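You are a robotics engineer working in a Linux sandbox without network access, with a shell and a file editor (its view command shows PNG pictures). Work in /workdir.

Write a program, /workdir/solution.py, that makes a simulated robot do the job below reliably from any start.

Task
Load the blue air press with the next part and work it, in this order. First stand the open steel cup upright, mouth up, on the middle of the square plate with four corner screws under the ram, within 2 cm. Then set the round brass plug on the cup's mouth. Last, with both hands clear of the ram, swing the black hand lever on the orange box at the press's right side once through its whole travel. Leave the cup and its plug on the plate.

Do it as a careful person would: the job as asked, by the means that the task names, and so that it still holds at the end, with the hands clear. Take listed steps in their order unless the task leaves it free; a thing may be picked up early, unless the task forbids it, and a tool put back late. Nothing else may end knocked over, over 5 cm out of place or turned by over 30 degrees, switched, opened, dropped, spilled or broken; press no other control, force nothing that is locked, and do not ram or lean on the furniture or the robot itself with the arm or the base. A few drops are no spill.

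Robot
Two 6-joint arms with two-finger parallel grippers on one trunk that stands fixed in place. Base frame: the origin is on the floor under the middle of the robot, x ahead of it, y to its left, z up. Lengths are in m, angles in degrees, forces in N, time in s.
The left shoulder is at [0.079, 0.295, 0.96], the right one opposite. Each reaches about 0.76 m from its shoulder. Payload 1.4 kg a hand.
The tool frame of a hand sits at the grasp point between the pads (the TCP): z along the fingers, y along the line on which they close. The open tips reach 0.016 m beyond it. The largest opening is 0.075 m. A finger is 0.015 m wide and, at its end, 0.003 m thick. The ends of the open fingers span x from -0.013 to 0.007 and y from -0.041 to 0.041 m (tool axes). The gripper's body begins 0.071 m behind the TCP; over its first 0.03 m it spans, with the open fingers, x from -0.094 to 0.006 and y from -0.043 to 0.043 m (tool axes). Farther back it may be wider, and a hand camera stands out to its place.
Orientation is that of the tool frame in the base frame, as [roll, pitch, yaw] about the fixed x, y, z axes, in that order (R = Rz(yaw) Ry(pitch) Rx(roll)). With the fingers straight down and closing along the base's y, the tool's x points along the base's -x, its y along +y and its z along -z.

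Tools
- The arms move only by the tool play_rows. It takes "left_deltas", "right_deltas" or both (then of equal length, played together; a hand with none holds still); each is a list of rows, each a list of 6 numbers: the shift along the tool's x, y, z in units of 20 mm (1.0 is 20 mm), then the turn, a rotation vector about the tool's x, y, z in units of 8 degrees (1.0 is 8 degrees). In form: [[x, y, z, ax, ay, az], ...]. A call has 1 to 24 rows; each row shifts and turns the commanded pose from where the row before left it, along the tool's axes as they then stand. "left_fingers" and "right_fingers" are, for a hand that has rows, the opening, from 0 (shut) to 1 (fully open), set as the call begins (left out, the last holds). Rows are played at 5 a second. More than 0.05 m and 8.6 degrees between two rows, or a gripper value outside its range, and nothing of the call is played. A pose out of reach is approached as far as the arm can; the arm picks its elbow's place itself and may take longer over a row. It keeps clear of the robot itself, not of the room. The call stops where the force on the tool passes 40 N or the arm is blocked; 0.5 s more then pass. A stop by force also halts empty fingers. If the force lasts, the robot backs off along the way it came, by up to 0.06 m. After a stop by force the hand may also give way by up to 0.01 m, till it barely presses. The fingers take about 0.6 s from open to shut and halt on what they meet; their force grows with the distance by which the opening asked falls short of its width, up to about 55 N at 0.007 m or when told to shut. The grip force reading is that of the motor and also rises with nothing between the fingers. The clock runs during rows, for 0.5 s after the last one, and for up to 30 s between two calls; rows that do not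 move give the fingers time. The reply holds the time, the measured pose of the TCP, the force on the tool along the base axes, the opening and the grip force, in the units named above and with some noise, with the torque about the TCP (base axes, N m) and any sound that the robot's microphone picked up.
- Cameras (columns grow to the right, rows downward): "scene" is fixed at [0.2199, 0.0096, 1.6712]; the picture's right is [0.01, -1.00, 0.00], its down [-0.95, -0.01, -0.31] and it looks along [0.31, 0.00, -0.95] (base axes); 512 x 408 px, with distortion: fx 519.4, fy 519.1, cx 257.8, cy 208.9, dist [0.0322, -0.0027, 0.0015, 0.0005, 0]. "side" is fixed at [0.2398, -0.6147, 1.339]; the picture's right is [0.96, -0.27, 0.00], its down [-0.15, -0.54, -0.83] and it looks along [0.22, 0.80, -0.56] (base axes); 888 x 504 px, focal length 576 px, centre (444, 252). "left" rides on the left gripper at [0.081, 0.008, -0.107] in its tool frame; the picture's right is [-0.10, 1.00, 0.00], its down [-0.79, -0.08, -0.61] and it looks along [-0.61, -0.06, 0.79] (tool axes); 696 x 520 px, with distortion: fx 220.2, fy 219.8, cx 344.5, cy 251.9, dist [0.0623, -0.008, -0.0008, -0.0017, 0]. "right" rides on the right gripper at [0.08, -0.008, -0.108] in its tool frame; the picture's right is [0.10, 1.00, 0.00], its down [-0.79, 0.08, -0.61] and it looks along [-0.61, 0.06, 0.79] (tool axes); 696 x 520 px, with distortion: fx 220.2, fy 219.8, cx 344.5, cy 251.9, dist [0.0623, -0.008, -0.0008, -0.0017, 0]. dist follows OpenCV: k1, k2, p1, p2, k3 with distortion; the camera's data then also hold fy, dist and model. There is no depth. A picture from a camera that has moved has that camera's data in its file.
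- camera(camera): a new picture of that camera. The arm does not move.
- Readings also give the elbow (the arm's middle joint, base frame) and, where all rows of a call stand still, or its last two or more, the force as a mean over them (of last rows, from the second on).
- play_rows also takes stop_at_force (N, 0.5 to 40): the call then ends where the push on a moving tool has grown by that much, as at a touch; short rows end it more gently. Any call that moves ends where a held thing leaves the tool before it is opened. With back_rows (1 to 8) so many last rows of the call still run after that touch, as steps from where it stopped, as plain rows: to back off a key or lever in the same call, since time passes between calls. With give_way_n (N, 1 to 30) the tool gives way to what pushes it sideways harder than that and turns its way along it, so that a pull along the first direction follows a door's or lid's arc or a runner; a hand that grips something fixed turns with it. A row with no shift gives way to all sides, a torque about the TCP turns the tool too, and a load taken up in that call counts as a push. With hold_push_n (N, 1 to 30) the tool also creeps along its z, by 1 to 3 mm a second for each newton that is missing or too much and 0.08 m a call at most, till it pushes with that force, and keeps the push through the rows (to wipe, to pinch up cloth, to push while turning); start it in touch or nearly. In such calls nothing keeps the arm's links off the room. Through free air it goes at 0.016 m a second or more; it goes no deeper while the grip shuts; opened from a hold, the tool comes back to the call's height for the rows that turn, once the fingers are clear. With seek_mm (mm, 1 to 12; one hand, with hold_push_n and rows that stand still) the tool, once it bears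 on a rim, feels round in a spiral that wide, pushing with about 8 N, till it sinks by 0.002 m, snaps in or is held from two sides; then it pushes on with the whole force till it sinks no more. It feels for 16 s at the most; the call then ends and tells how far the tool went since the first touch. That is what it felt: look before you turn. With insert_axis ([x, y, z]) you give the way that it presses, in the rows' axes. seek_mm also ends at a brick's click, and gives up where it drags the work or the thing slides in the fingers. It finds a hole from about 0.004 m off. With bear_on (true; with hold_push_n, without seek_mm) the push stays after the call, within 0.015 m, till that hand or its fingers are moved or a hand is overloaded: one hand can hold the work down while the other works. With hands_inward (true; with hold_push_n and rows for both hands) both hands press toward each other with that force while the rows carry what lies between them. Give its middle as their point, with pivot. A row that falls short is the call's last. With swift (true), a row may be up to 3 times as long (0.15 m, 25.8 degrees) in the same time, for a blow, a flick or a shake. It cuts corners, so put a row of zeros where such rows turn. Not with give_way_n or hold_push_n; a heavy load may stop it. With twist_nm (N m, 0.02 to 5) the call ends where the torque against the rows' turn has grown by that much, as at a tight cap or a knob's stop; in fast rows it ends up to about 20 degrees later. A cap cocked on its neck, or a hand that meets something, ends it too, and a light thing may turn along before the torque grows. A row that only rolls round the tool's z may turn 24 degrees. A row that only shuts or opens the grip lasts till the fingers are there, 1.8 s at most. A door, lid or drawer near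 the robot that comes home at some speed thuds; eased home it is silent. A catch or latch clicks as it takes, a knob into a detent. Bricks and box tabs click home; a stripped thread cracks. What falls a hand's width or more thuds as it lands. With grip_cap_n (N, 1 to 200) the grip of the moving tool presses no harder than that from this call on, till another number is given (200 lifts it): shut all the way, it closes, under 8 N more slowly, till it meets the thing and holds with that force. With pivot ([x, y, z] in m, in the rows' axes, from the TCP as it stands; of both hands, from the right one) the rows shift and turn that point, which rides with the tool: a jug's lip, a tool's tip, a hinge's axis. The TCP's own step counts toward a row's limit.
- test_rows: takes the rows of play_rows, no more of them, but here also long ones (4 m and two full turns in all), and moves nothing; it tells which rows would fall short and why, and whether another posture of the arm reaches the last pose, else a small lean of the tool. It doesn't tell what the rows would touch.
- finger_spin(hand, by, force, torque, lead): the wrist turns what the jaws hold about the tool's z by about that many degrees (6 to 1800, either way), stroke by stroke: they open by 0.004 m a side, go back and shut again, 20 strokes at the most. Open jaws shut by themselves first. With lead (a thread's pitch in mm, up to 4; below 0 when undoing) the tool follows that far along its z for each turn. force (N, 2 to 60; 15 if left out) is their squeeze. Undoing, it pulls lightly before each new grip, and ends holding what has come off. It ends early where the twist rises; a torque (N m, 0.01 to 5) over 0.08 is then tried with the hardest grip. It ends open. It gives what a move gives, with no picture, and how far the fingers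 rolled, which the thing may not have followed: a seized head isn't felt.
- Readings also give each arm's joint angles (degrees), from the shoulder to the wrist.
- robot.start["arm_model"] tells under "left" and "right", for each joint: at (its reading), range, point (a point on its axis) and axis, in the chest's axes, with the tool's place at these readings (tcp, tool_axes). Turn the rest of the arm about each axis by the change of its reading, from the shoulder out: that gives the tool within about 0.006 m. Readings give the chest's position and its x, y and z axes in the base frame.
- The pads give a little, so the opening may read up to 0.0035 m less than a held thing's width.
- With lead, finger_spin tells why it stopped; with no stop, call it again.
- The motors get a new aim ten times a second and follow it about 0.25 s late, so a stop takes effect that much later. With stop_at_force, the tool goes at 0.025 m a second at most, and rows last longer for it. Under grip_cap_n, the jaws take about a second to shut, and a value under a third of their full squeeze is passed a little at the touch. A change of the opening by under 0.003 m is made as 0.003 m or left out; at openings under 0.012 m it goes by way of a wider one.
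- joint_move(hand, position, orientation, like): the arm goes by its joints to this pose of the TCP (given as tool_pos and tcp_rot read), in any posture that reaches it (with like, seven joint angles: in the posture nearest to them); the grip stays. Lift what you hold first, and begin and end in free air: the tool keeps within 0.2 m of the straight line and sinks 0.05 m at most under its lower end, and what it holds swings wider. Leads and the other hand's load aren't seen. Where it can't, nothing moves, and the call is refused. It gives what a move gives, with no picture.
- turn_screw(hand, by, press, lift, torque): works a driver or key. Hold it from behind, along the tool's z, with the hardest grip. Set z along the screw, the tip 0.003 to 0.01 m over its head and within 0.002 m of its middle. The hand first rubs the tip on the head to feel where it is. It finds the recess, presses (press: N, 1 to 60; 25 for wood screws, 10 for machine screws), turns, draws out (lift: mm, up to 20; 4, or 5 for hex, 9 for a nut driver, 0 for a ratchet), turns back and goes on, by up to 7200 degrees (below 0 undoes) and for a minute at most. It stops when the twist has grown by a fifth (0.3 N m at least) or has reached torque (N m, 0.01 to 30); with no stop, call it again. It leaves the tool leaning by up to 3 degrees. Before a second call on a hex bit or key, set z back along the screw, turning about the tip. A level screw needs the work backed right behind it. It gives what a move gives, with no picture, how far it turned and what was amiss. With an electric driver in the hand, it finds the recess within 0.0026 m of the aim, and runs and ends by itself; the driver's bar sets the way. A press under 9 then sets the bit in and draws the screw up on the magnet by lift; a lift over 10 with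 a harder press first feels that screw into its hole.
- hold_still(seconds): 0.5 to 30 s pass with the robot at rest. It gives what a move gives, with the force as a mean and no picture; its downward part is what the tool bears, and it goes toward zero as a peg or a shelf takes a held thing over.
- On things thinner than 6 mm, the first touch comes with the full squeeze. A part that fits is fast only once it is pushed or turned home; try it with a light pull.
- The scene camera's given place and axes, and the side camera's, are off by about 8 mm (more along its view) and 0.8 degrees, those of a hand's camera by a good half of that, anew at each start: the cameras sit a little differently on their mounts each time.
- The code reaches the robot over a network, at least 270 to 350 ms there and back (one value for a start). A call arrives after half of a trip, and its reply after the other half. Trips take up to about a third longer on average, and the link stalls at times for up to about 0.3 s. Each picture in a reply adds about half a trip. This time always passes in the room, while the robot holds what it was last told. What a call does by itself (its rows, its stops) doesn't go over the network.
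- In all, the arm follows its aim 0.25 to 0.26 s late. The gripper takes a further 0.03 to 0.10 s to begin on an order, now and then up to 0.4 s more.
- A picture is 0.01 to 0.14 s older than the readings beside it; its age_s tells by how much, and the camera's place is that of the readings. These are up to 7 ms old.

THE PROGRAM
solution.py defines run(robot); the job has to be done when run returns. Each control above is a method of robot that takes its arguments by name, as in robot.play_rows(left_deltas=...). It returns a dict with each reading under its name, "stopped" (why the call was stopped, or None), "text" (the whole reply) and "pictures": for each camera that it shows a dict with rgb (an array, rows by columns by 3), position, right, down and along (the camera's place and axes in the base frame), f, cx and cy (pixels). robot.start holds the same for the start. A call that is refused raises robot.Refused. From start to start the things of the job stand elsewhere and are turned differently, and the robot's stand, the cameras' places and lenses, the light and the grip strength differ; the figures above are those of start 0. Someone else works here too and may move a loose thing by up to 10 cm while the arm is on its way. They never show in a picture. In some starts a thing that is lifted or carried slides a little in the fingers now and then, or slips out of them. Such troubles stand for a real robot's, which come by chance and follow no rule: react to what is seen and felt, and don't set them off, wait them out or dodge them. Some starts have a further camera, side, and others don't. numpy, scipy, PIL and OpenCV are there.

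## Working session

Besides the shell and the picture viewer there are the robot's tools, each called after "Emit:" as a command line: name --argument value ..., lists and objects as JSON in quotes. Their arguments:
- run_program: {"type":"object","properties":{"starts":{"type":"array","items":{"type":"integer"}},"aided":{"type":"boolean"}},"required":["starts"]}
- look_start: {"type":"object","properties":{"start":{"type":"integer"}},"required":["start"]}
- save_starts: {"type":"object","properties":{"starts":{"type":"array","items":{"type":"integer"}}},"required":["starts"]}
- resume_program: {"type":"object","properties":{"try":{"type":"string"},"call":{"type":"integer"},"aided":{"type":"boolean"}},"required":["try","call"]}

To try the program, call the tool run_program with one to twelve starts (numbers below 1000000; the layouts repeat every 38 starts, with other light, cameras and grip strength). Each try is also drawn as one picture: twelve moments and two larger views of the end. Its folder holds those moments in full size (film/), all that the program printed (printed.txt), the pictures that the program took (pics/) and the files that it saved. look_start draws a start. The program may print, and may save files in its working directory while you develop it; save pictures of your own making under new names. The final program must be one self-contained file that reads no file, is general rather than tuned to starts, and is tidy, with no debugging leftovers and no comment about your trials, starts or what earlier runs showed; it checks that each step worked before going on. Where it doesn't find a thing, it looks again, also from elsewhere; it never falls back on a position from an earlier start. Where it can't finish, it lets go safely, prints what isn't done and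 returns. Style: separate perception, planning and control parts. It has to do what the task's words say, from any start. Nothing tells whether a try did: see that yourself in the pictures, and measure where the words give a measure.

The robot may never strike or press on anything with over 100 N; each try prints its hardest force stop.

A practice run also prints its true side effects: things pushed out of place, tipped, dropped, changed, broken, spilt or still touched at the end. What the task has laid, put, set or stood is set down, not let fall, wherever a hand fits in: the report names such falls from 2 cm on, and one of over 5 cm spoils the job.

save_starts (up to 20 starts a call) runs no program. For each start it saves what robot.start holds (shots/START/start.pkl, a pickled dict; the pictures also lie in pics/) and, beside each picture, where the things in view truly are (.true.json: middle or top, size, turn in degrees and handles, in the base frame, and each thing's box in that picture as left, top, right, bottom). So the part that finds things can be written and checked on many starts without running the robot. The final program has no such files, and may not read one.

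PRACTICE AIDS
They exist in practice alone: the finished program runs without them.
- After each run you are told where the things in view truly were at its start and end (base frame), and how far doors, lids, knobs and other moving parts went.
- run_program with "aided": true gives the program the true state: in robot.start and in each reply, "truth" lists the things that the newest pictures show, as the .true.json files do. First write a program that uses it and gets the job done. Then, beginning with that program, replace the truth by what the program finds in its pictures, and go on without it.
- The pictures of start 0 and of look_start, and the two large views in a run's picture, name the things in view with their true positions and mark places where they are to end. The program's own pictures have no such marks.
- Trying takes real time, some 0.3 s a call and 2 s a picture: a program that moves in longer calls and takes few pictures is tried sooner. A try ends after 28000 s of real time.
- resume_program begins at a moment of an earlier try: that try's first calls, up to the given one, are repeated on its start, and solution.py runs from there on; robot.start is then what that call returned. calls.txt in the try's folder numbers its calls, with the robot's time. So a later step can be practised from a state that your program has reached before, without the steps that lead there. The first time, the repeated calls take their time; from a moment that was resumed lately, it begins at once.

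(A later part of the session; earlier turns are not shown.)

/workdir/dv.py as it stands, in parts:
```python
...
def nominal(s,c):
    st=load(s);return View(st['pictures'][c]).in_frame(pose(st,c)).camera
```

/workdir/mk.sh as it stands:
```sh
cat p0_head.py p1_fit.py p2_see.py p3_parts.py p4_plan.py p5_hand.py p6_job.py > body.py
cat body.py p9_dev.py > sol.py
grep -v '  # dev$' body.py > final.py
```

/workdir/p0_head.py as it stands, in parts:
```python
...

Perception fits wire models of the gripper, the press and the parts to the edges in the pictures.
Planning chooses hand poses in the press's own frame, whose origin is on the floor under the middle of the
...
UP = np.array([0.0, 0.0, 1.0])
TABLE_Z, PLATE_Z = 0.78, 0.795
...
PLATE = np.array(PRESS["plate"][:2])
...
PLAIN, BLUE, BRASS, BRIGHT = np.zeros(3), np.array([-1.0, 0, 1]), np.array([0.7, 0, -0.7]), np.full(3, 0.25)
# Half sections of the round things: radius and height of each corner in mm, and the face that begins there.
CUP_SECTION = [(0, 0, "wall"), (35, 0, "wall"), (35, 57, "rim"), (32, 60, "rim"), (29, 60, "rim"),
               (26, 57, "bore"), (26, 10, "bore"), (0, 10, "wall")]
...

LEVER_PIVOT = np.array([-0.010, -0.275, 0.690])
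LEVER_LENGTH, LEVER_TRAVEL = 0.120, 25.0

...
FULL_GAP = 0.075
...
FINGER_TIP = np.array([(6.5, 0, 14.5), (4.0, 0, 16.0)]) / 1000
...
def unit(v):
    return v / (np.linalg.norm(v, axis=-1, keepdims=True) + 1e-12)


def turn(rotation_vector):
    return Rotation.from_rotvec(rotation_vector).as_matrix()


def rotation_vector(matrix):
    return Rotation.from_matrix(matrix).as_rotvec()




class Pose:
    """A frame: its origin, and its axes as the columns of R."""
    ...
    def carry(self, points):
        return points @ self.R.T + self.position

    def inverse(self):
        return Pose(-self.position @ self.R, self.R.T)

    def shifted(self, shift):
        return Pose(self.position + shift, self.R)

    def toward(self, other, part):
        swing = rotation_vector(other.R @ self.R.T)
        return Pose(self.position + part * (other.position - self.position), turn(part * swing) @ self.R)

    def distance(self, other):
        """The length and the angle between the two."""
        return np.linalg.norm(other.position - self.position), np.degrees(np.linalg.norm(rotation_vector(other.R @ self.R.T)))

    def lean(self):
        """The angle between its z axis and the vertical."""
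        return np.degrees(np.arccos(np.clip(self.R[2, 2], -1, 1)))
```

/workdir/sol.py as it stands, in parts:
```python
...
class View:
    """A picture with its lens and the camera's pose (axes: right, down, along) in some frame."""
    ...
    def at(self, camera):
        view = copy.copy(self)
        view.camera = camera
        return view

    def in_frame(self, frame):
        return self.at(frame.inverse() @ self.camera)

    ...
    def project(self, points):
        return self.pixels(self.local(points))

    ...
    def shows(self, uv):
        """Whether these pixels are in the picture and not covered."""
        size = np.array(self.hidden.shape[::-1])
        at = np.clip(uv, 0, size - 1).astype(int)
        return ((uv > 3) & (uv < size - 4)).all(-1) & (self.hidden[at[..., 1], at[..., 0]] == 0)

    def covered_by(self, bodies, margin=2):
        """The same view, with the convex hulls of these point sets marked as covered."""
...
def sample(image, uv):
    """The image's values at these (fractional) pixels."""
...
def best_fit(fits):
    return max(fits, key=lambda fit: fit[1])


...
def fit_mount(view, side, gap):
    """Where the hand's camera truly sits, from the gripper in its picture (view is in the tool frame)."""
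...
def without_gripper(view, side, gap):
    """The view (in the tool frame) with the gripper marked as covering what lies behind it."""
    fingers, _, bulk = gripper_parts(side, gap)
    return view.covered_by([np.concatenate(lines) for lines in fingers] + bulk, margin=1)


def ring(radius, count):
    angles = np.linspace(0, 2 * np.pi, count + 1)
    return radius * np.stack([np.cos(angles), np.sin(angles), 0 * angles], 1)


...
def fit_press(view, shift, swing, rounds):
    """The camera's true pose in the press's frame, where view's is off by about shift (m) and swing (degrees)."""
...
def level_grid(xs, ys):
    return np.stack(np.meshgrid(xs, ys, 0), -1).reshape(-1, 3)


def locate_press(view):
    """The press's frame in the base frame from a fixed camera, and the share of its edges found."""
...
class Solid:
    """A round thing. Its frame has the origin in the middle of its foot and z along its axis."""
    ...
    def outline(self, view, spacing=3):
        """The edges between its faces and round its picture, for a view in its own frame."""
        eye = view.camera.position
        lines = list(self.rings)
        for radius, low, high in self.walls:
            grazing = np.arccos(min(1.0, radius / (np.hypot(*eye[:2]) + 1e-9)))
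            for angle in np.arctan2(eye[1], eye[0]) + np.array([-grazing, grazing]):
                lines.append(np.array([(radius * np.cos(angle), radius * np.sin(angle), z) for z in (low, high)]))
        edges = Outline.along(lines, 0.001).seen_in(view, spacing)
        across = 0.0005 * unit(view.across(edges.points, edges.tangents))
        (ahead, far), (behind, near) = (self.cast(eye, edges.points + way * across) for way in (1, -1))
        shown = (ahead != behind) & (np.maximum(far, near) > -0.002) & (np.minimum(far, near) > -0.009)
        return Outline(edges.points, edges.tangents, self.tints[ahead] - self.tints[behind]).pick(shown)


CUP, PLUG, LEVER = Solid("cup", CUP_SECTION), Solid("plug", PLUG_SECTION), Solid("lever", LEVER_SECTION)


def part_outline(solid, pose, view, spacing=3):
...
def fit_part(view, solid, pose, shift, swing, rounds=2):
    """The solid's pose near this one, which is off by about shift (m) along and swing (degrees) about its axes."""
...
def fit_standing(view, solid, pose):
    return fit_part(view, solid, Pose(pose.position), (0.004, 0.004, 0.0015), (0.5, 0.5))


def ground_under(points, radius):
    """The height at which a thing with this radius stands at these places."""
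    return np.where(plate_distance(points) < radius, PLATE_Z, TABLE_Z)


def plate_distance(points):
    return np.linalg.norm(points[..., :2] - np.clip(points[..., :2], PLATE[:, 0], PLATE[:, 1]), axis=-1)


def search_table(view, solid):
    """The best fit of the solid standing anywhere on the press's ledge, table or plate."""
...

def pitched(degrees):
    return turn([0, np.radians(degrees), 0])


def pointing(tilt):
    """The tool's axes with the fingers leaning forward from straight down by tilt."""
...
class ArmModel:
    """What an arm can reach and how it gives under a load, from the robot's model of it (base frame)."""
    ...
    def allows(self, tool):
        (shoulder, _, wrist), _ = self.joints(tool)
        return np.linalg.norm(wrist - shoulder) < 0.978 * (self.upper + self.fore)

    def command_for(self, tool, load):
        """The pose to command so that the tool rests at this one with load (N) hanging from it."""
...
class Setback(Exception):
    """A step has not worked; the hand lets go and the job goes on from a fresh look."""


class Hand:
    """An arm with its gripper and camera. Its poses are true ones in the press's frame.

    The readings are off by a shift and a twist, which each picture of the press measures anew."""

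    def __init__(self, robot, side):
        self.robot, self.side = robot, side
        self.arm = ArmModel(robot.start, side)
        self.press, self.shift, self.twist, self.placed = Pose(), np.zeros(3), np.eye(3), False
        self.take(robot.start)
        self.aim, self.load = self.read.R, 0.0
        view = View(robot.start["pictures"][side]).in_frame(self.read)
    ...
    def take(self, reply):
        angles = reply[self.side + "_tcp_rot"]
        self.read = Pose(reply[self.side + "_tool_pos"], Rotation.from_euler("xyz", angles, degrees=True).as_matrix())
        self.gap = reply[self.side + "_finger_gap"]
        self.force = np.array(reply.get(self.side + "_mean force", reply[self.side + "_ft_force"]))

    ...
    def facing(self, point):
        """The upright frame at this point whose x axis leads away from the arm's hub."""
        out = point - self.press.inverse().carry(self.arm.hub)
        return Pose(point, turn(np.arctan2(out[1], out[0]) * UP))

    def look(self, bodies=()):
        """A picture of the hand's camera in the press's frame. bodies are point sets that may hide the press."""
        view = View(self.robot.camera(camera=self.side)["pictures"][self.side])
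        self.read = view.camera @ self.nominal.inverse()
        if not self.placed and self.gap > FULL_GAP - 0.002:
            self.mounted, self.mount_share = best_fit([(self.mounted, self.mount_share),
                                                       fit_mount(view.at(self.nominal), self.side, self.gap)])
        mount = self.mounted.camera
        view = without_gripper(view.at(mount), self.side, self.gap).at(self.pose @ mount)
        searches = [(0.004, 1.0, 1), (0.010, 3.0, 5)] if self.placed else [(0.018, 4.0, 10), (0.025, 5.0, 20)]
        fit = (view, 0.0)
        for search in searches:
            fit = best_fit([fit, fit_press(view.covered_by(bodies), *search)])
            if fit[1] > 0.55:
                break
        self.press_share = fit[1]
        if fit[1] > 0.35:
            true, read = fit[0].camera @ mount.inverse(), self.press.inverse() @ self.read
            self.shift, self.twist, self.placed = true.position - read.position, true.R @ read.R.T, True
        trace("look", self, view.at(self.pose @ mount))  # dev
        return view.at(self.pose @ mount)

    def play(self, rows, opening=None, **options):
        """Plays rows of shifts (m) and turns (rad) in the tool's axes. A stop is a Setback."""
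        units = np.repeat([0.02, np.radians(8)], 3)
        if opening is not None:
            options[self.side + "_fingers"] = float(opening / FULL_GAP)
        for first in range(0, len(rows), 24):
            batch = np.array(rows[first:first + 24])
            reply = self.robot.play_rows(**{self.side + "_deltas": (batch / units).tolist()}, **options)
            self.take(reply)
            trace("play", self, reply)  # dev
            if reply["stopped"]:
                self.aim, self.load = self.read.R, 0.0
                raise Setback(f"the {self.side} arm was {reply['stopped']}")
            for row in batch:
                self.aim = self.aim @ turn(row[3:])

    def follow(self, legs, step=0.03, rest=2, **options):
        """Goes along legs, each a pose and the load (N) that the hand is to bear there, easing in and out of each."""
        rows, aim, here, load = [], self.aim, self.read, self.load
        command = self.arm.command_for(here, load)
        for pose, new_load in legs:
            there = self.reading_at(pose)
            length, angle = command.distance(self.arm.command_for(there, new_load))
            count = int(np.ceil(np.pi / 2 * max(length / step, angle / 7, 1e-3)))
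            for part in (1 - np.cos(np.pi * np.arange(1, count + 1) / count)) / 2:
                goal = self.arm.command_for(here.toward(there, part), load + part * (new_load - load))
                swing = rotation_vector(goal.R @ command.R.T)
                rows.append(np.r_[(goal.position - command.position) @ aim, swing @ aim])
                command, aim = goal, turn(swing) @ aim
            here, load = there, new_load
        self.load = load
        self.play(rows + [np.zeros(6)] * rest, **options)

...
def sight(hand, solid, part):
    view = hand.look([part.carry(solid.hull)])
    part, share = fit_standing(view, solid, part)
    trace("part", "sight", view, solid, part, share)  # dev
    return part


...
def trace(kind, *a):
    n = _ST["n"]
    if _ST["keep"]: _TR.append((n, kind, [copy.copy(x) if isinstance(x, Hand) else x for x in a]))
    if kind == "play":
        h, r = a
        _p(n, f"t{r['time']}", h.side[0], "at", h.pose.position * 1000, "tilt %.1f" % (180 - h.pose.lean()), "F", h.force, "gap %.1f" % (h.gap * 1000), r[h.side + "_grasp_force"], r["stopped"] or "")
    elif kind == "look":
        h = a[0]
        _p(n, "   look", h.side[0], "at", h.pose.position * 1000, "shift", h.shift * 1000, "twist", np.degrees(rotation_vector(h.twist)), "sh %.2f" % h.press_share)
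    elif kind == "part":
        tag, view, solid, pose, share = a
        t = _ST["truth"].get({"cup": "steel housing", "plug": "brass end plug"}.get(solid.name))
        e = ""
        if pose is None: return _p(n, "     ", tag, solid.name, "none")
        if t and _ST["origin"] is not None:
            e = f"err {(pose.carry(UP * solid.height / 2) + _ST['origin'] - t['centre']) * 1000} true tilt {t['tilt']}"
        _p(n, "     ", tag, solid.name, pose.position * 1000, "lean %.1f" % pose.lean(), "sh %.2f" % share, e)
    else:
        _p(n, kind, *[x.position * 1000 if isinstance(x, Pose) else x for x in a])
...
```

View /workdir/v/a.png

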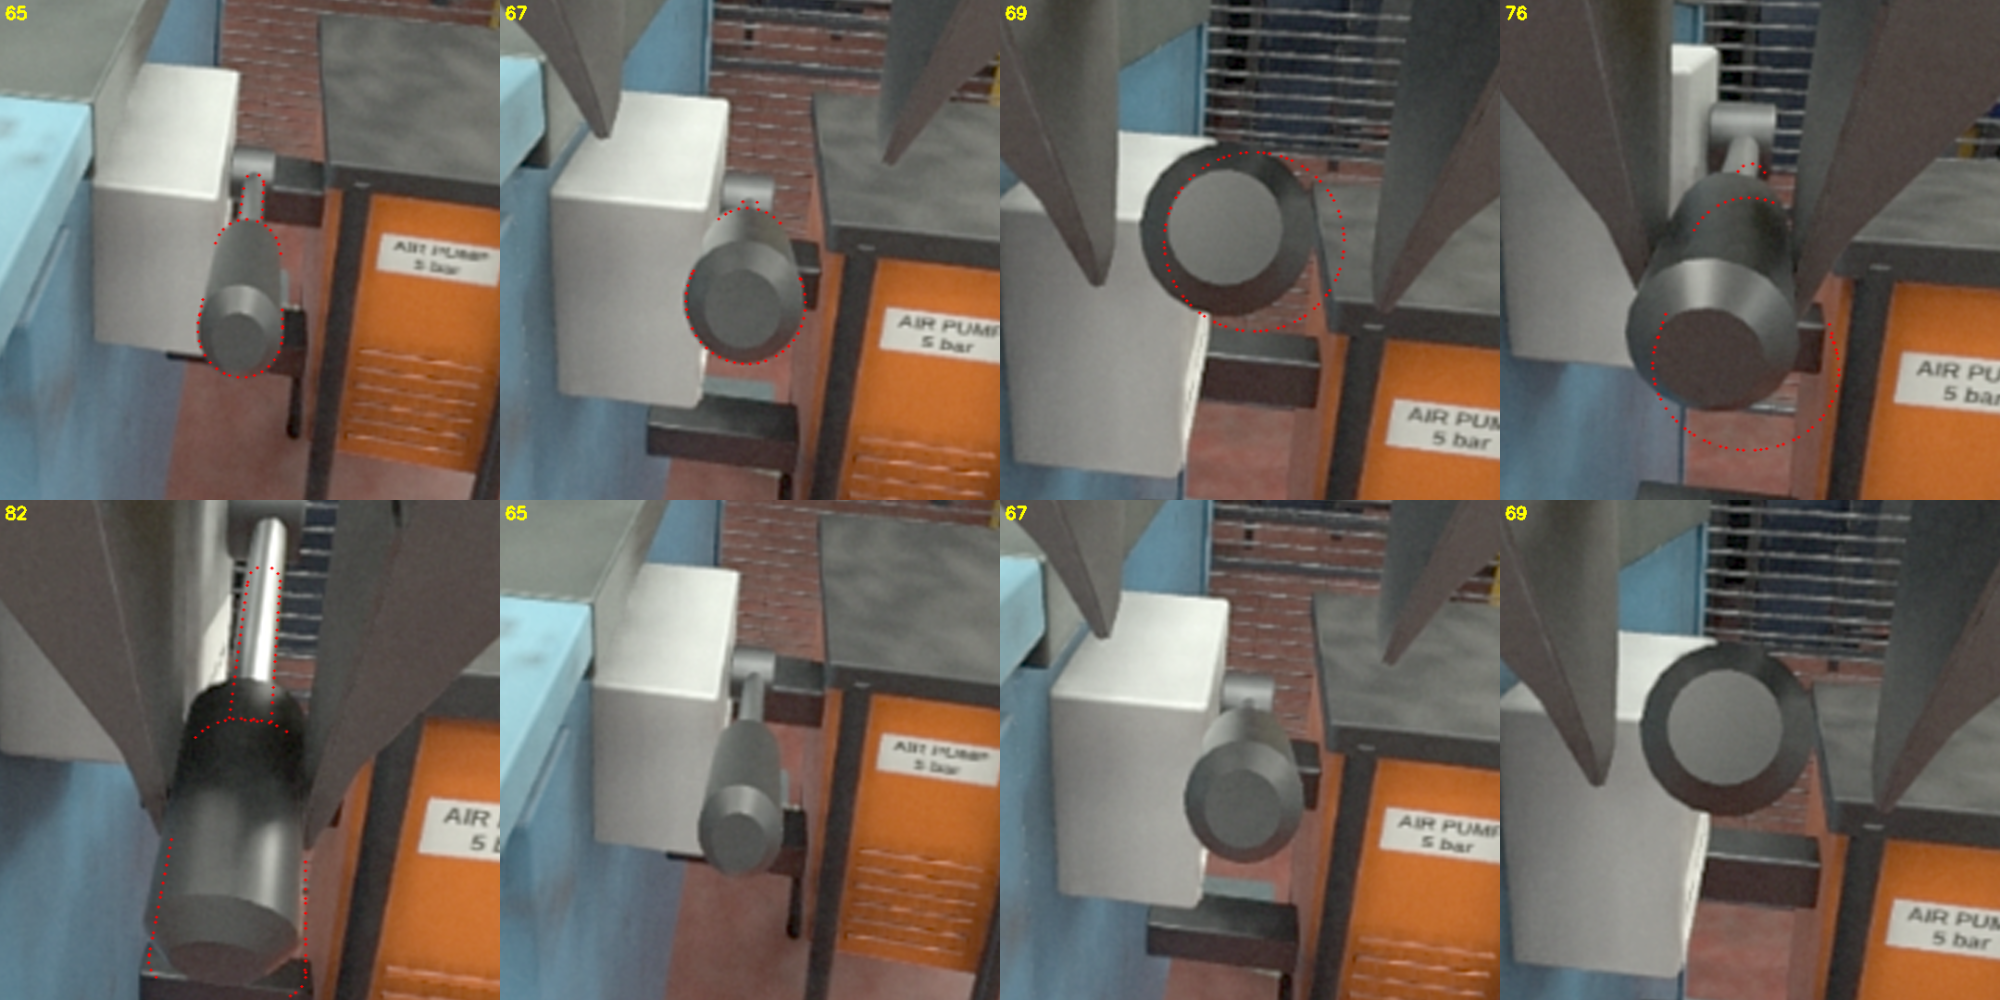

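```bash
cd /workdir && mkdir -p old && cp p?_*.py old/ && python - <<'E'
import re
s=open('p0_head.py').read()
a=s.index('CUP_SECTION =');b=s.index('LEVER_PIVOT')
s=s[:a]+'''CUP_SECTION = [(0, 0, "wall"), (35, 0, "wall"), (35, 60, "rim"), (30.3, 63.8, "rim"), (26, 60, "bore"), (26, 8, "bore"),
               (0, 8, "wall")]
PLUG_SECTION = [(0, 0, "stub"), (22, 0, "stub"), (26.2, 2, "stub"), (26.2, 10, "stub"), (31.3, 10, "head"),
                (31.3, 22, "top"), (0, 22, "top")]
LEVER_SECTION = [(0, 15, "rod"), (5, 15, "rod"), (5, 92, "grip"), (10, 92, "grip"), (13, 95, "grip"), (13, 144, "grip"),
                 (8, 149, "cap"), (0, 149, "cap")]
FACES = {"wall": PLAIN, "rim": BRIGHT, "bore": -BRIGHT, "stub": BRASS - 0.3 * BRIGHT, "head": BRASS, "top": 0.6 * BRASS,
         "rod": PLAIN, "grip": PLAIN, "cap": PLAIN}

'''+s[b:]
s=s.replace('as_rotvec()\n\n\n\n\n','as_rotvec()\n\n\n')
open('p0_head.py','w').write(s)
s=open('p3_parts.py').read()
s=s.replace('(np.minimum(far, near) > -0.009)','(np.minimum(far, near) > -0.02)')
a=s.index('def ground_under');b=s.index('def plate_distance')
s=s[:a]+s[b:]
s+='''

def brass_share(view, plug):
    """How much of the plug's top shows as brass, with the plate's grey as the measure of the light's colour."""
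    def hues(points):
        uv = view.project(points)
        return sample(view.log, uv)[view.shows(uv)] @ BRASS

    top = hues(plug.carry(np.concatenate([ring(part * PLUG.radius, 16) for part in (0.3, 0.6, 0.8)]) + PLUG.height * UP))
    plate = hues(level_grid(np.linspace(*PLATE[0], 12), np.linspace(*PLATE[1], 12)) + PLATE_Z * UP)
    trace("hue", np.round(np.percentile(top, [10, 50, 90]) - np.median(plate), 2).tolist() if len(top) else None)  # dev
    return float(np.mean(top > np.median(plate) + 0.25)) if len(top) > 10 and len(plate) > 10 else 0.0


def confirmed(view, solid, pose, share):
    """The fitted pose if the picture bears it out, else None."""
    trace("part", "", view, solid, pose, share)  # dev
    if share < LEAST_SHARE[solid.name] or (solid is PLUG and brass_share(view, pose) < 0.6):
        return None
    return pose


def find_standing(view, solid, near=None):
    """The solid standing upright close to the pose near or, without one, anywhere."""
    return confirmed(view, solid, *(fit_standing(view, solid, near) if near else search_table(view, solid)))


def find_plug_on(view, cup):
    """The plug lying on this cup's mouth, level or cocked."""
    starts = [Pose(cup.position + (SEAT_HEIGHT + raised) * UP) for raised in (0.0, 0.005, 0.010)]
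    return confirmed(view, PLUG, *best_fit(fit_part(view, PLUG, start, (0.003, 0.003, 0.003), (6, 6)) for start in starts))


def lever_pose(angle):
    """The lever's frame; the angle is below level."""
    return Pose(LEVER_PIVOT, pitched(-90 - angle))


def lever_angle(handle):
    """The angle at which the lever's handle is at this point."""
    return np.degrees(np.arctan2(LEVER_PIVOT[2] - handle[2], LEVER_PIVOT[0] - handle[0]))


def find_lever(view):
    """The lever's angle, or None."""
    fits = [fit_part(view, LEVER, lever_pose(angle), (0.003, 0.003, 0.002), (0.5, 1.0), rounds=1)
            for angle in np.linspace(-LEVER_TRAVEL, LEVER_TRAVEL, 11)]
    lever = confirmed(view, LEVER, *best_fit(fits))
    return lever and lever_angle(lever.carry(LEVER_LENGTH * UP))
'''
s=s.replace('''Solid("lever", LEVER_SECTION)
''','''Solid("lever", LEVER_SECTION)
LEAST_SHARE = {"cup": 0.35, "plug": 0.3, "lever": 0.3}
''')
open('p3_parts.py','w').write(s)
s=open('p0_head.py').read()
s=s.replace('''
LEVER_PIVOT =''','''SEAT_HEIGHT = 0.052  # of the plug's foot above the cup's, with its stub down in the mouth

LEVER_PIVOT =''')
s=s.replace('''def rotation_vector(matrix):''','''def pitched(degrees):
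    return turn([0, np.radians(degrees), 0])


def rotation_vector(matrix):''')
open('p0_head.py','w').write(s)
E
cat > p4_plan.py <<'E'


# ---------------------------------------------------------------------------------------------------------------
# Planning
# ---------------------------------------------------------------------------------------------------------------
GOAL = np.array([0.0, 0.0, PLATE_Z])
WEIGHT = {"cup": 9.3, "plug": 4.5}
TILTS = np.arange(35.0, 61.0)
PLUG_TILTS = TILTS[TILTS <= 47]  # flatter than this, the hand's camera would meet the table
CARRY_HEIGHT = PLATE_Z + 0.03

# Places of the left hand from which it looks over the press. The first is also where it waits, clear of the ram.
VANTAGES = [(-0.24, 0.18, 1.0), (-0.17, 0.0, 1.0), (-0.10, 0.26, 0.99)]
# Stages on the way to a grip: how far back and up from it.
STAGES = {"cup": [(0.07, 0.09), (0.045, 0.04), (0.025, 0.012), (0, 0)], "plug": [(0.03, 0.08), (0.008, 0.028), (0, 0)],
          "lever": [(0.06, 0.15), (0.02, 0.07)]}


def pointing(tilt):
    """The tool's axes with the fingers leaning forward from straight down by tilt."""
    return pitched(180 - tilt)


def tip_depth(tilt):
    """How far the fingers reach below the TCP."""
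    return float(np.max(-Pose(R=pointing(tilt)).carry(FINGER_TIP)[:, 2]))


E
sed -n '/^class ArmModel/,/^def cup_grip/p' old/p4_plan.py | sed '$d' >> p4_plan.py
cat >> p4_plan.py <<'E'
def cup_grip(hand, cup):
    """The grip across the cup above its middle, tilted so that the arm can also stand it upright on the plate."""
    grips = [Pose(0.043 * UP, pointing(tilt)) for tilt in TILTS]
    above = hand.facing(GOAL + 0.025 * UP)
    return hand.facing(cup.position) @ next((grip for grip in grips if hand.reaches(above @ grip)), grips[-1])


def plug_grip(hand, plug):
    """The grip across the plug's head, with the finger tips above the stub, and above the plate if that is near."""
    foot = plug.carry(0.016 * UP) - 0.016 * UP
    tip_height = max(0.0125, (PLATE_Z + 0.0005 - foot[2]) * (plate_distance(foot) < 0.047))
    grips = [Pose((-0.004, 0, tip_height + tip_depth(tilt)), pointing(tilt)) for tilt in PLUG_TILTS]
    above = hand.facing(GOAL + (CUP.height + 0.012) * UP)
    return hand.facing(foot) @ next((grip for grip in grips if hand.reaches(above @ grip)), grips[-1])


def lever_grip(angle):
    return Pose(lever_pose(angle).carry(LEVER_LENGTH * UP), pointing(30))


def carrying(hand, held, place):
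    """The tool's pose that has the held thing's foot at place, as upright as the arm's reach allows."""
    poses = [hand.facing(place) @ Pose(R=pitched(-lean)) @ held.inverse() for lean in range(16)]
    return next((pose for pose in poses if hand.reaches(pose)), poses[-1])


def backed_off(pose, back, up):
    """The tool's pose drawn back level from where the fingers point, and raised."""
    return pose.shifted(up * UP - back * unit(np.cross(pose.R[:, 1], UP)))


def level_distance(a, b):
    return np.linalg.norm((a - b)[:2])


def is_centred(cup):
    return level_distance(cup.position, GOAL) < 0.011


def is_seated(plug, cup):
    return plug.lean() < 6 and level_distance(plug.position, cup.position) < 0.005
E
cat > p5_hand.py <<'E'


# ---------------------------------------------------------------------------------------------------------------
# Control: one hand
# ---------------------------------------------------------------------------------------------------------------
class Setback(Exception):
    """A step has not worked; the hand lets go and the job goes on from a fresh look."""


class Hand:
    """An arm with its gripper and camera. Its poses are true ones in the press's frame.

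    The readings are off by a shift and a twist, which each picture of the press measures anew."""

    def __init__(self, robot, side):
        self.robot, self.side = robot, side
        self.arm = ArmModel(robot.start, side)
        self.press, self.shift, self.twist, self.placed = Pose(), np.zeros(3), np.eye(3), False
        self.take(robot.start)
        self.aim, self.load = self.read.R, 0.0
        view = View(robot.start["pictures"][side]).in_frame(self.read)
        self.nominal = view.camera
        self.mounted, self.mount_share = fit_mount(view, side, self.gap)

    def take(self, reply):
        angles = reply[self.side + "_tcp_rot"]
        self.read = Pose(reply[self.side + "_tool_pos"], Rotation.from_euler("xyz", angles, degrees=True).as_matrix())
        self.gap = reply[self.side + "_finger_gap"]

    @property
    def pose(self):
        read = self.press.inverse() @ self.read
        return Pose(read.position + self.shift, self.twist @ read.R)

    def reading_at(self, pose):
        return self.press @ Pose(pose.position - self.shift, self.twist.T @ pose.R)

    def reaches(self, pose):
        return self.arm.allows(self.reading_at(pose))

    def holds(self, solid):
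        return abs(self.gap + 0.001 - 2 * solid.radius) < 0.004

    def facing(self, point):
        """The upright frame at this point whose x axis leads away from the arm's hub."""
        out = point - self.press.inverse().carry(self.arm.hub)
        return Pose(point, turn(np.arctan2(out[1], out[0]) * UP))

    def look(self, bodies=()):
        """A picture of the hand's camera in the press's frame. bodies are point sets that may hide the press."""
        view = View(self.robot.camera(camera=self.side)["pictures"][self.side])
        self.read = view.camera @ self.nominal.inverse()
        if not self.placed and self.gap > FULL_GAP - 0.002:
            self.mounted, self.mount_share = best_fit([(self.mounted, self.mount_share),
                                                       fit_mount(view.at(self.nominal), self.side, self.gap)])
        mount = self.mounted.camera
        view = without_gripper(view.at(mount), self.side, self.gap).at(self.pose @ mount)
        searches = [(0.004, 1.0, 1), (0.010, 3.0, 5)] if self.placed else [(0.018, 4.0, 10), (0.025, 5.0, 20)]
        fit = (view, 0.0)
        for search in searches:
            fit = best_fit([fit, fit_press(view.covered_by(bodies), *search)])
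            if fit[1] > 0.55:
                break
        self.press_share = fit[1]  # dev
        if fit[1] > 0.35:
            true, read = fit[0].camera @ mount.inverse(), self.press.inverse() @ self.read
            self.shift, self.twist, self.placed = true.position - read.position, true.R @ read.R.T, True
        trace("look", self, view.at(self.pose @ mount))  # dev
        return view.at(self.pose @ mount)

    def play(self, rows, opening=None, **options):
        """Plays rows of shifts (m) and turns (rad) in the tool's axes. A stop is a Setback."""
        units = np.repeat([0.02, np.radians(8)], 3)
        if opening is not None:
            options[self.side + "_fingers"] = float(opening / FULL_GAP)
        for first in range(0, len(rows), 24):
            batch = np.array(rows[first:first + 24])
            try:
                reply = self.robot.play_rows(**{self.side + "_deltas": (batch / units).tolist()}, **options)
            except self.robot.Refused as refusal:
                raise Setback(f"a move of the {self.side} arm was refused: {refusal}")
            self.take(reply)
            trace("play", self, reply)  # dev
            if reply["stopped"]:
                self.aim, self.load = self.read.R, 0.0
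                raise Setback(f"the {self.side} arm was {reply['stopped']}")
            for row in batch:
                self.aim = self.aim @ turn(row[3:])

    def follow(self, legs, step=0.03, rest=2, **options):
        """Goes along legs, each a pose and the load (N) that the hand is to bear there, easing in and out of each."""
        rows, aim, here, load = [], self.aim, self.read, self.load
        command = self.arm.command_for(here, load)
        for pose, new_load in legs:
            there = self.reading_at(pose)
            length, angle = command.distance(self.arm.command_for(there, new_load))
            count = int(np.ceil(np.pi / 2 * max(length / step, angle / 7, 1e-3)))
            for part in (1 - np.cos(np.pi * np.arange(1, count + 1) / count)) / 2:
                goal = self.arm.command_for(here.toward(there, part), load + part * (new_load - load))
                swing = rotation_vector(goal.R @ command.R.T)
                rows.append(np.r_[(goal.position - command.position) @ aim, swing @ aim])
                command, aim = goal, turn(swing) @ aim
            here, load = there, new_load
        self.load = load
        self.play(rows + [np.zeros(6)] * rest, **options)

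    def move(self, *poses, **options):
        self.follow([(pose, self.load) for pose in poses], **options)

    def miss(self, pose):
        """How far the hand has yet to go to this pose: outward, to the left and up."""
        return (pose.position - self.pose.position) @ self.facing(pose.position).R

    def settle(self, pose, within, **options):
        """Moves to the pose, then works against the joints' friction till it is within these distances of it.

        The joints stick and slip, most of all up and down, so those corrections are eased and small turns left out."""
        for attempt in range(5):
            miss = self.miss(pose)
            if attempt and (np.abs(miss) < within).all():
                break
            shift = self.facing(pose.position).R @ (miss * [1, 1, 0.6 if attempt else 1])
            axes = pose.R if self.pose.distance(pose)[1] > 2 else self.pose.R
            self.move(Pose(self.pose.position + shift, axes), **options)

    def set_fingers(self, opening):
        self.play([np.zeros(6)] * 5, opening)
E
cat > p6_job.py <<'E'


# ---------------------------------------------------------------------------------------------------------------
# Control: the job
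# ---------------------------------------------------------------------------------------------------------------
ATTEMPTS = 9
LEVER_OPENING = 0.055


def park(hand):
    """Takes the hand back beside the robot, out of the fixed cameras' way."""
    hand.move(hand.press.inverse() @ Pose((0.28, np.sign(hand.arm.hub[1]) * 0.33, 1.0), pointing(20)), opening=FULL_GAP)


def find_press(robot, hands):
    for hand in hands:
        park(hand)
    fit = (None, 0.0)
    for camera in ("scene", "side", "scene"):
        if camera in robot.start["pictures"] and fit[1] < 0.5:
            fit = best_fit([fit, locate_press(View(robot.camera(camera=camera)["pictures"][camera]))])
    trace("press", *fit)  # dev
    if fit[1] < 0.3:
        raise Setback("the press was not found")
    for hand in hands:
        hand.press = fit[0]


def views(hand):
    """Pictures of the press's table from one vantage after the other."""
    for vantage in VANTAGES:
        hand.move(hand.facing(np.array(vantage)) @ Pose(R=pointing(32)), opening=FULL_GAP)
        view = hand.look()
        if hand.placed:
            yield view


def survey(hand):
    """Where the cup is and, once it stands on the middle of the plate, where the plug is."""
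    missing = CUP
    for view in views(hand):
        cup = find_standing(view, CUP)
        if cup and not is_centred(cup):
            return cup, None
        if cup:
            missing = PLUG
            plug = find_plug_on(view, cup) or find_standing(view.covered_by([cup.carry(CUP.hull)]), PLUG)
            if plug:
                return cup, plug
    raise Setback(f"the {missing.name} was not found standing on the press's table")


def seen(part, solid):
    if part is None:
        raise Setback(f"the {solid.name} was not where it had been")
    return part


def sight_cup(hand, cup):
    return seen(find_standing(hand.look([cup.carry(CUP.hull)]), CUP, cup), CUP)


def sight_plug(hand, plug, cup):
    view = hand.look([plug.carry(PLUG.hull), cup.carry(CUP.hull)])
    on_cup = level_distance(plug.position, cup.position) < CUP.radius
    return seen(find_plug_on(view, cup) if on_cup else find_standing(view, PLUG, plug), PLUG)


def sight_held(hand, solid, held, others=()):
    """The held thing's pose in the tool frame, where it may have slid and swung, and the picture."""
    view = hand.look([(hand.pose @ held).carry(solid.hull), *others])
    part = confirmed(view, solid, *fit_part(view, solid, hand.pose @ held, (0.003, 0.0007, 0.004), (1.0, 4.0)))
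    return hand.pose.inverse() @ seen(part, solid), view


def grasp(hand, solid, part, grip_for, sight, within):
    """Closes in on the part by stages, looking at each, and grips it. Gives its pose in the tool frame."""
    stages = STAGES[solid.name]
    for stage in stages + [stages[-1]] * 2:
        hand.settle(backed_off(grip_for(hand, part), *stage), within * (1 + stage[1] * np.array([30, 30, 50])))
        part = sight(part)
        if (np.abs(hand.miss(grip_for(hand, part))) < 1.5 * within).all():
            break
    hand.set_fingers(0.0)
    if not hand.holds(solid):
        raise Setback(f"the fingers did not close on the {solid.name}")
    upright = hand.facing(part.position).R
    forward, _, up = part.R[:, 2] @ upright
    held = hand.pose.inverse() @ Pose(part.position, upright @ pitched(np.degrees(np.arctan2(forward, up))))
    return Pose(held.position * [1, 0, 1], held.R)


def lift(hand, solid, held, height):
    """Takes up the held thing's weight and raises its foot to this height."""
    weight, rise = WEIGHT[solid.name], height - (hand.pose @ held).position[2]
    hand.follow([(hand.pose, weight), (hand.pose.shifted(rise * UP), weight)], step=0.012, rest=0)
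    if not hand.holds(solid):
        raise Setback(f"the {solid.name} slipped out of the fingers")
    return sight_held(hand, solid, held)[0]


def set_down(hand, held, place):
    """Carries the held thing low over to place, lowers it and gives up its weight, all in one slow move."""
    down = carrying(hand, held, place)
    above = down.shifted((max(CARRY_HEIGHT, (hand.pose @ held).position[2]) - place[2]) * UP)
    hand.follow([(above, hand.load), (down, hand.load), (down, 0.0)], step=0.04, stop_at_force=40)


def let_go(hand):
    """Opens the fingers and draws them back and up, past whatever stands between them."""
    hand.set_fingers(FULL_GAP)
    hand.load = 0.0
    hand.move(backed_off(hand.pose, 0.012, 0.03), backed_off(hand.pose, 0.05, 0.08), step=0.015)


def place_cup(hand, cup):
    held = grasp(hand, CUP, cup, cup_grip, lambda part: sight_cup(hand, part), np.array([0.003, 0.001, 0.004]))
    held = lift(hand, CUP, held, CARRY_HEIGHT)
    set_down(hand, held, GOAL)
    let_go(hand)


def seat_plug(hand, held, cup):
    """Brings the held plug over the cup, lines the two up in one picture and lowers it into the mouth."""
    foot, mouth = (hand.pose @ held).position, cup.position + CUP.height * UP
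    if level_distance(foot, mouth) > CUP.radius:
        beside = mouth + 0.09 * unit((foot - mouth) * [1, 1, 0])
        hand.move(carrying(hand, held, beside + (foot[2] - beside[2]) * UP), carrying(hand, held, beside + 0.025 * UP), step=0.015)
        held, _ = sight_held(hand, PLUG, held, [cup.carry(CUP.hull)])
    for gap in (0.018, 0.008, 0.003, 0.003, 0.003):
        hand.settle(carrying(hand, held, mouth + gap * UP), (0.0005 + gap / 4, 0.0005 + gap / 6, 0.007), step=0.015)
        held, view = sight_held(hand, PLUG, held, [cup.carry(CUP.hull)])
        plug = hand.pose @ held
        cup = seen(find_standing(view.covered_by([plug.carry(PLUG.hull)], 1), CUP, cup), CUP)
        mouth = cup.position + CUP.height * UP
        if plug.position[2] < mouth[2] + 0.009 and level_distance(plug.position, mouth) < 0.0015:
            break
    down = carrying(hand, held, cup.position + (SEAT_HEIGHT - 0.002) * UP)
    down = Pose(hand.pose.position + down.carry(held.position) - plug.position, hand.pose.R)
    hand.follow([(down, hand.load), (down, 0.0)], step=0.006)
    sight_held(hand, PLUG, held, [cup.carry(CUP.hull)])  # dev


def place_plug(hand, plug, cup):
    held = grasp(hand, PLUG, plug, plug_grip, lambda part: sight_plug(hand, part, cup), np.array([0.002, 0.0015, 0.002]))
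    try:
        held = lift(hand, PLUG, held, max(CARRY_HEIGHT, plug.position[2] + 0.025))
        seat_plug(hand, held, cup)
    except Setback:
        hand.play([np.zeros(6)])
        if hand.holds(PLUG):
            set_down(hand, held, plug.position)
        raise
    let_go(hand)


def inspect(hand, cup):
    """The cup and the plug on it, from close by."""
    hand.move(backed_off(plug_grip(hand, Pose(cup.position + SEAT_HEIGHT * UP)), 0.04, 0.05))
    view = hand.look([cup.carry(CUP.hull), cup.carry(PLUG.hull + SEAT_HEIGHT * UP)])
    plug = seen(find_plug_on(view, cup), PLUG)
    return seen(find_standing(view.covered_by([plug.carry(PLUG.hull)], 1), CUP, cup), CUP), plug


def load_press(hand):
    """Looks at how things stand and does the next step that is due, till the plug lies on the centred cup."""
    for _ in range(ATTEMPTS):
        try:
            cup, plug = survey(hand)
            if plug is None:
                place_cup(hand, cup)
                continue
            if level_distance(plug.position, cup.position) < CUP.radius:
                cup, plug = inspect(hand, cup)
                if is_seated(plug, cup):
                    hand.move(backed_off(hand.pose, 0.05, 0.03))
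                    next(views(hand))
                    return cup
            place_plug(hand, plug, cup)
        except Setback as setback:
            print("Setback:", setback)
            trace("SETBACK", setback)  # dev
            if hand.pose.position[2] < 0.95:
                let_go(hand)
    raise Setback("the press is not loaded")


def work_lever(hand):
    angle = -LEVER_TRAVEL
    for stage in STAGES["lever"]:
        hand.settle(backed_off(lever_grip(angle), *stage), 0.008, opening=FULL_GAP if stage[1] > 0.1 else LEVER_OPENING)
        angle = seen(find_lever(hand.look()), LEVER)
        trace("lever", angle)  # dev
    hand.settle(lever_grip(angle), 0.003)
    hand.set_fingers(0.0)
    if not hand.holds(LEVER):
        raise Setback("the fingers did not close on the lever")
    offset = hand.pose.position - lever_grip(angle).position
    for _ in range(3):
        arc = np.linspace(angle, LEVER_TRAVEL + 5, 2 + int((LEVER_TRAVEL - angle) / 3))[1:]
        try:
            hand.move(*[lever_grip(each).shifted(offset) for each in arc], stop_at_force=18)
        except Setback:
            pass
        angle = lever_angle(hand.pose.position - offset)
        trace("lever", angle)  # dev
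        if angle > LEVER_TRAVEL - 2:
            break
    hand.set_fingers(LEVER_OPENING)
    hand.move(backed_off(hand.pose, 0.04, 0.05), backed_off(lever_grip(-LEVER_TRAVEL), *STAGES["lever"][1]))
    trace("lever", find_lever(hand.look()))  # dev
    hand.move(backed_off(lever_grip(-LEVER_TRAVEL), *STAGES["lever"][0]))
    trace("lever", find_lever(hand.look()))  # dev
    park(hand)


def run(robot):
    left, right = Hand(robot, "left"), Hand(robot, "right")
    find_press(robot, (left, right))
    load_press(left)
    work_lever(right)
E
python - <<'E'
s=open('/workdir/p9_dev.py').read()
s=s.replace('"F", h.force,','"F", np.array(r.get(h.side + "_mean force", r[h.side + "_ft_force"])),')
open('/workdir/p9_dev.py','w').write(s)
E
sh mk.sh && cp sol.py solution.py && python -c "import sol"
```

```text
(no output)
```

Emit:
run_program --starts '[0]' --aided true

```text
start 0: the program ran to its end; ended at 169 s after 70 calls; force stops 0; side effects: none; picture: runs/014_start0/film.png
truly, at the start (base frame, m): steel housing middle [0.476, 0.138, 0.81], turned 150.0 degrees; press bolster top [0.61, 0.055, 0.795], turned -90.0 degrees; brass end plug middle [0.63, 0.239, 0.791], turned -90.0 degrees; press lever middle [0.529, -0.22, 0.723], turned to -25.0 degrees (shut -25.0, open 25.0)
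truly, at the end (base frame, m): steel housing middle [0.604, 0.059, 0.825], turned 147.0 degrees; press bolster top [0.61, 0.055, 0.795], turned -90.0 degrees; brass end plug middle [0.604, 0.059, 0.858], turned -107.0 degrees; press lever middle [0.529, -0.22, 0.657], turned to 25.0 degrees (shut -25.0, open 25.0); press ram middle [0.61, 0.055, 1.04], slid to 0.3665 (shut 0.0, open 0.42)
truly, parts that move: press lever turns from -25 (shut) to 25 (open) degrees: -25 at the start, -25 to 25 on the way, 25 at the end; press ram slides from 0 (shut) to 420 (open) mm: 0 at the start, 0 to 366.5 on the way, 366.5 at the end
```

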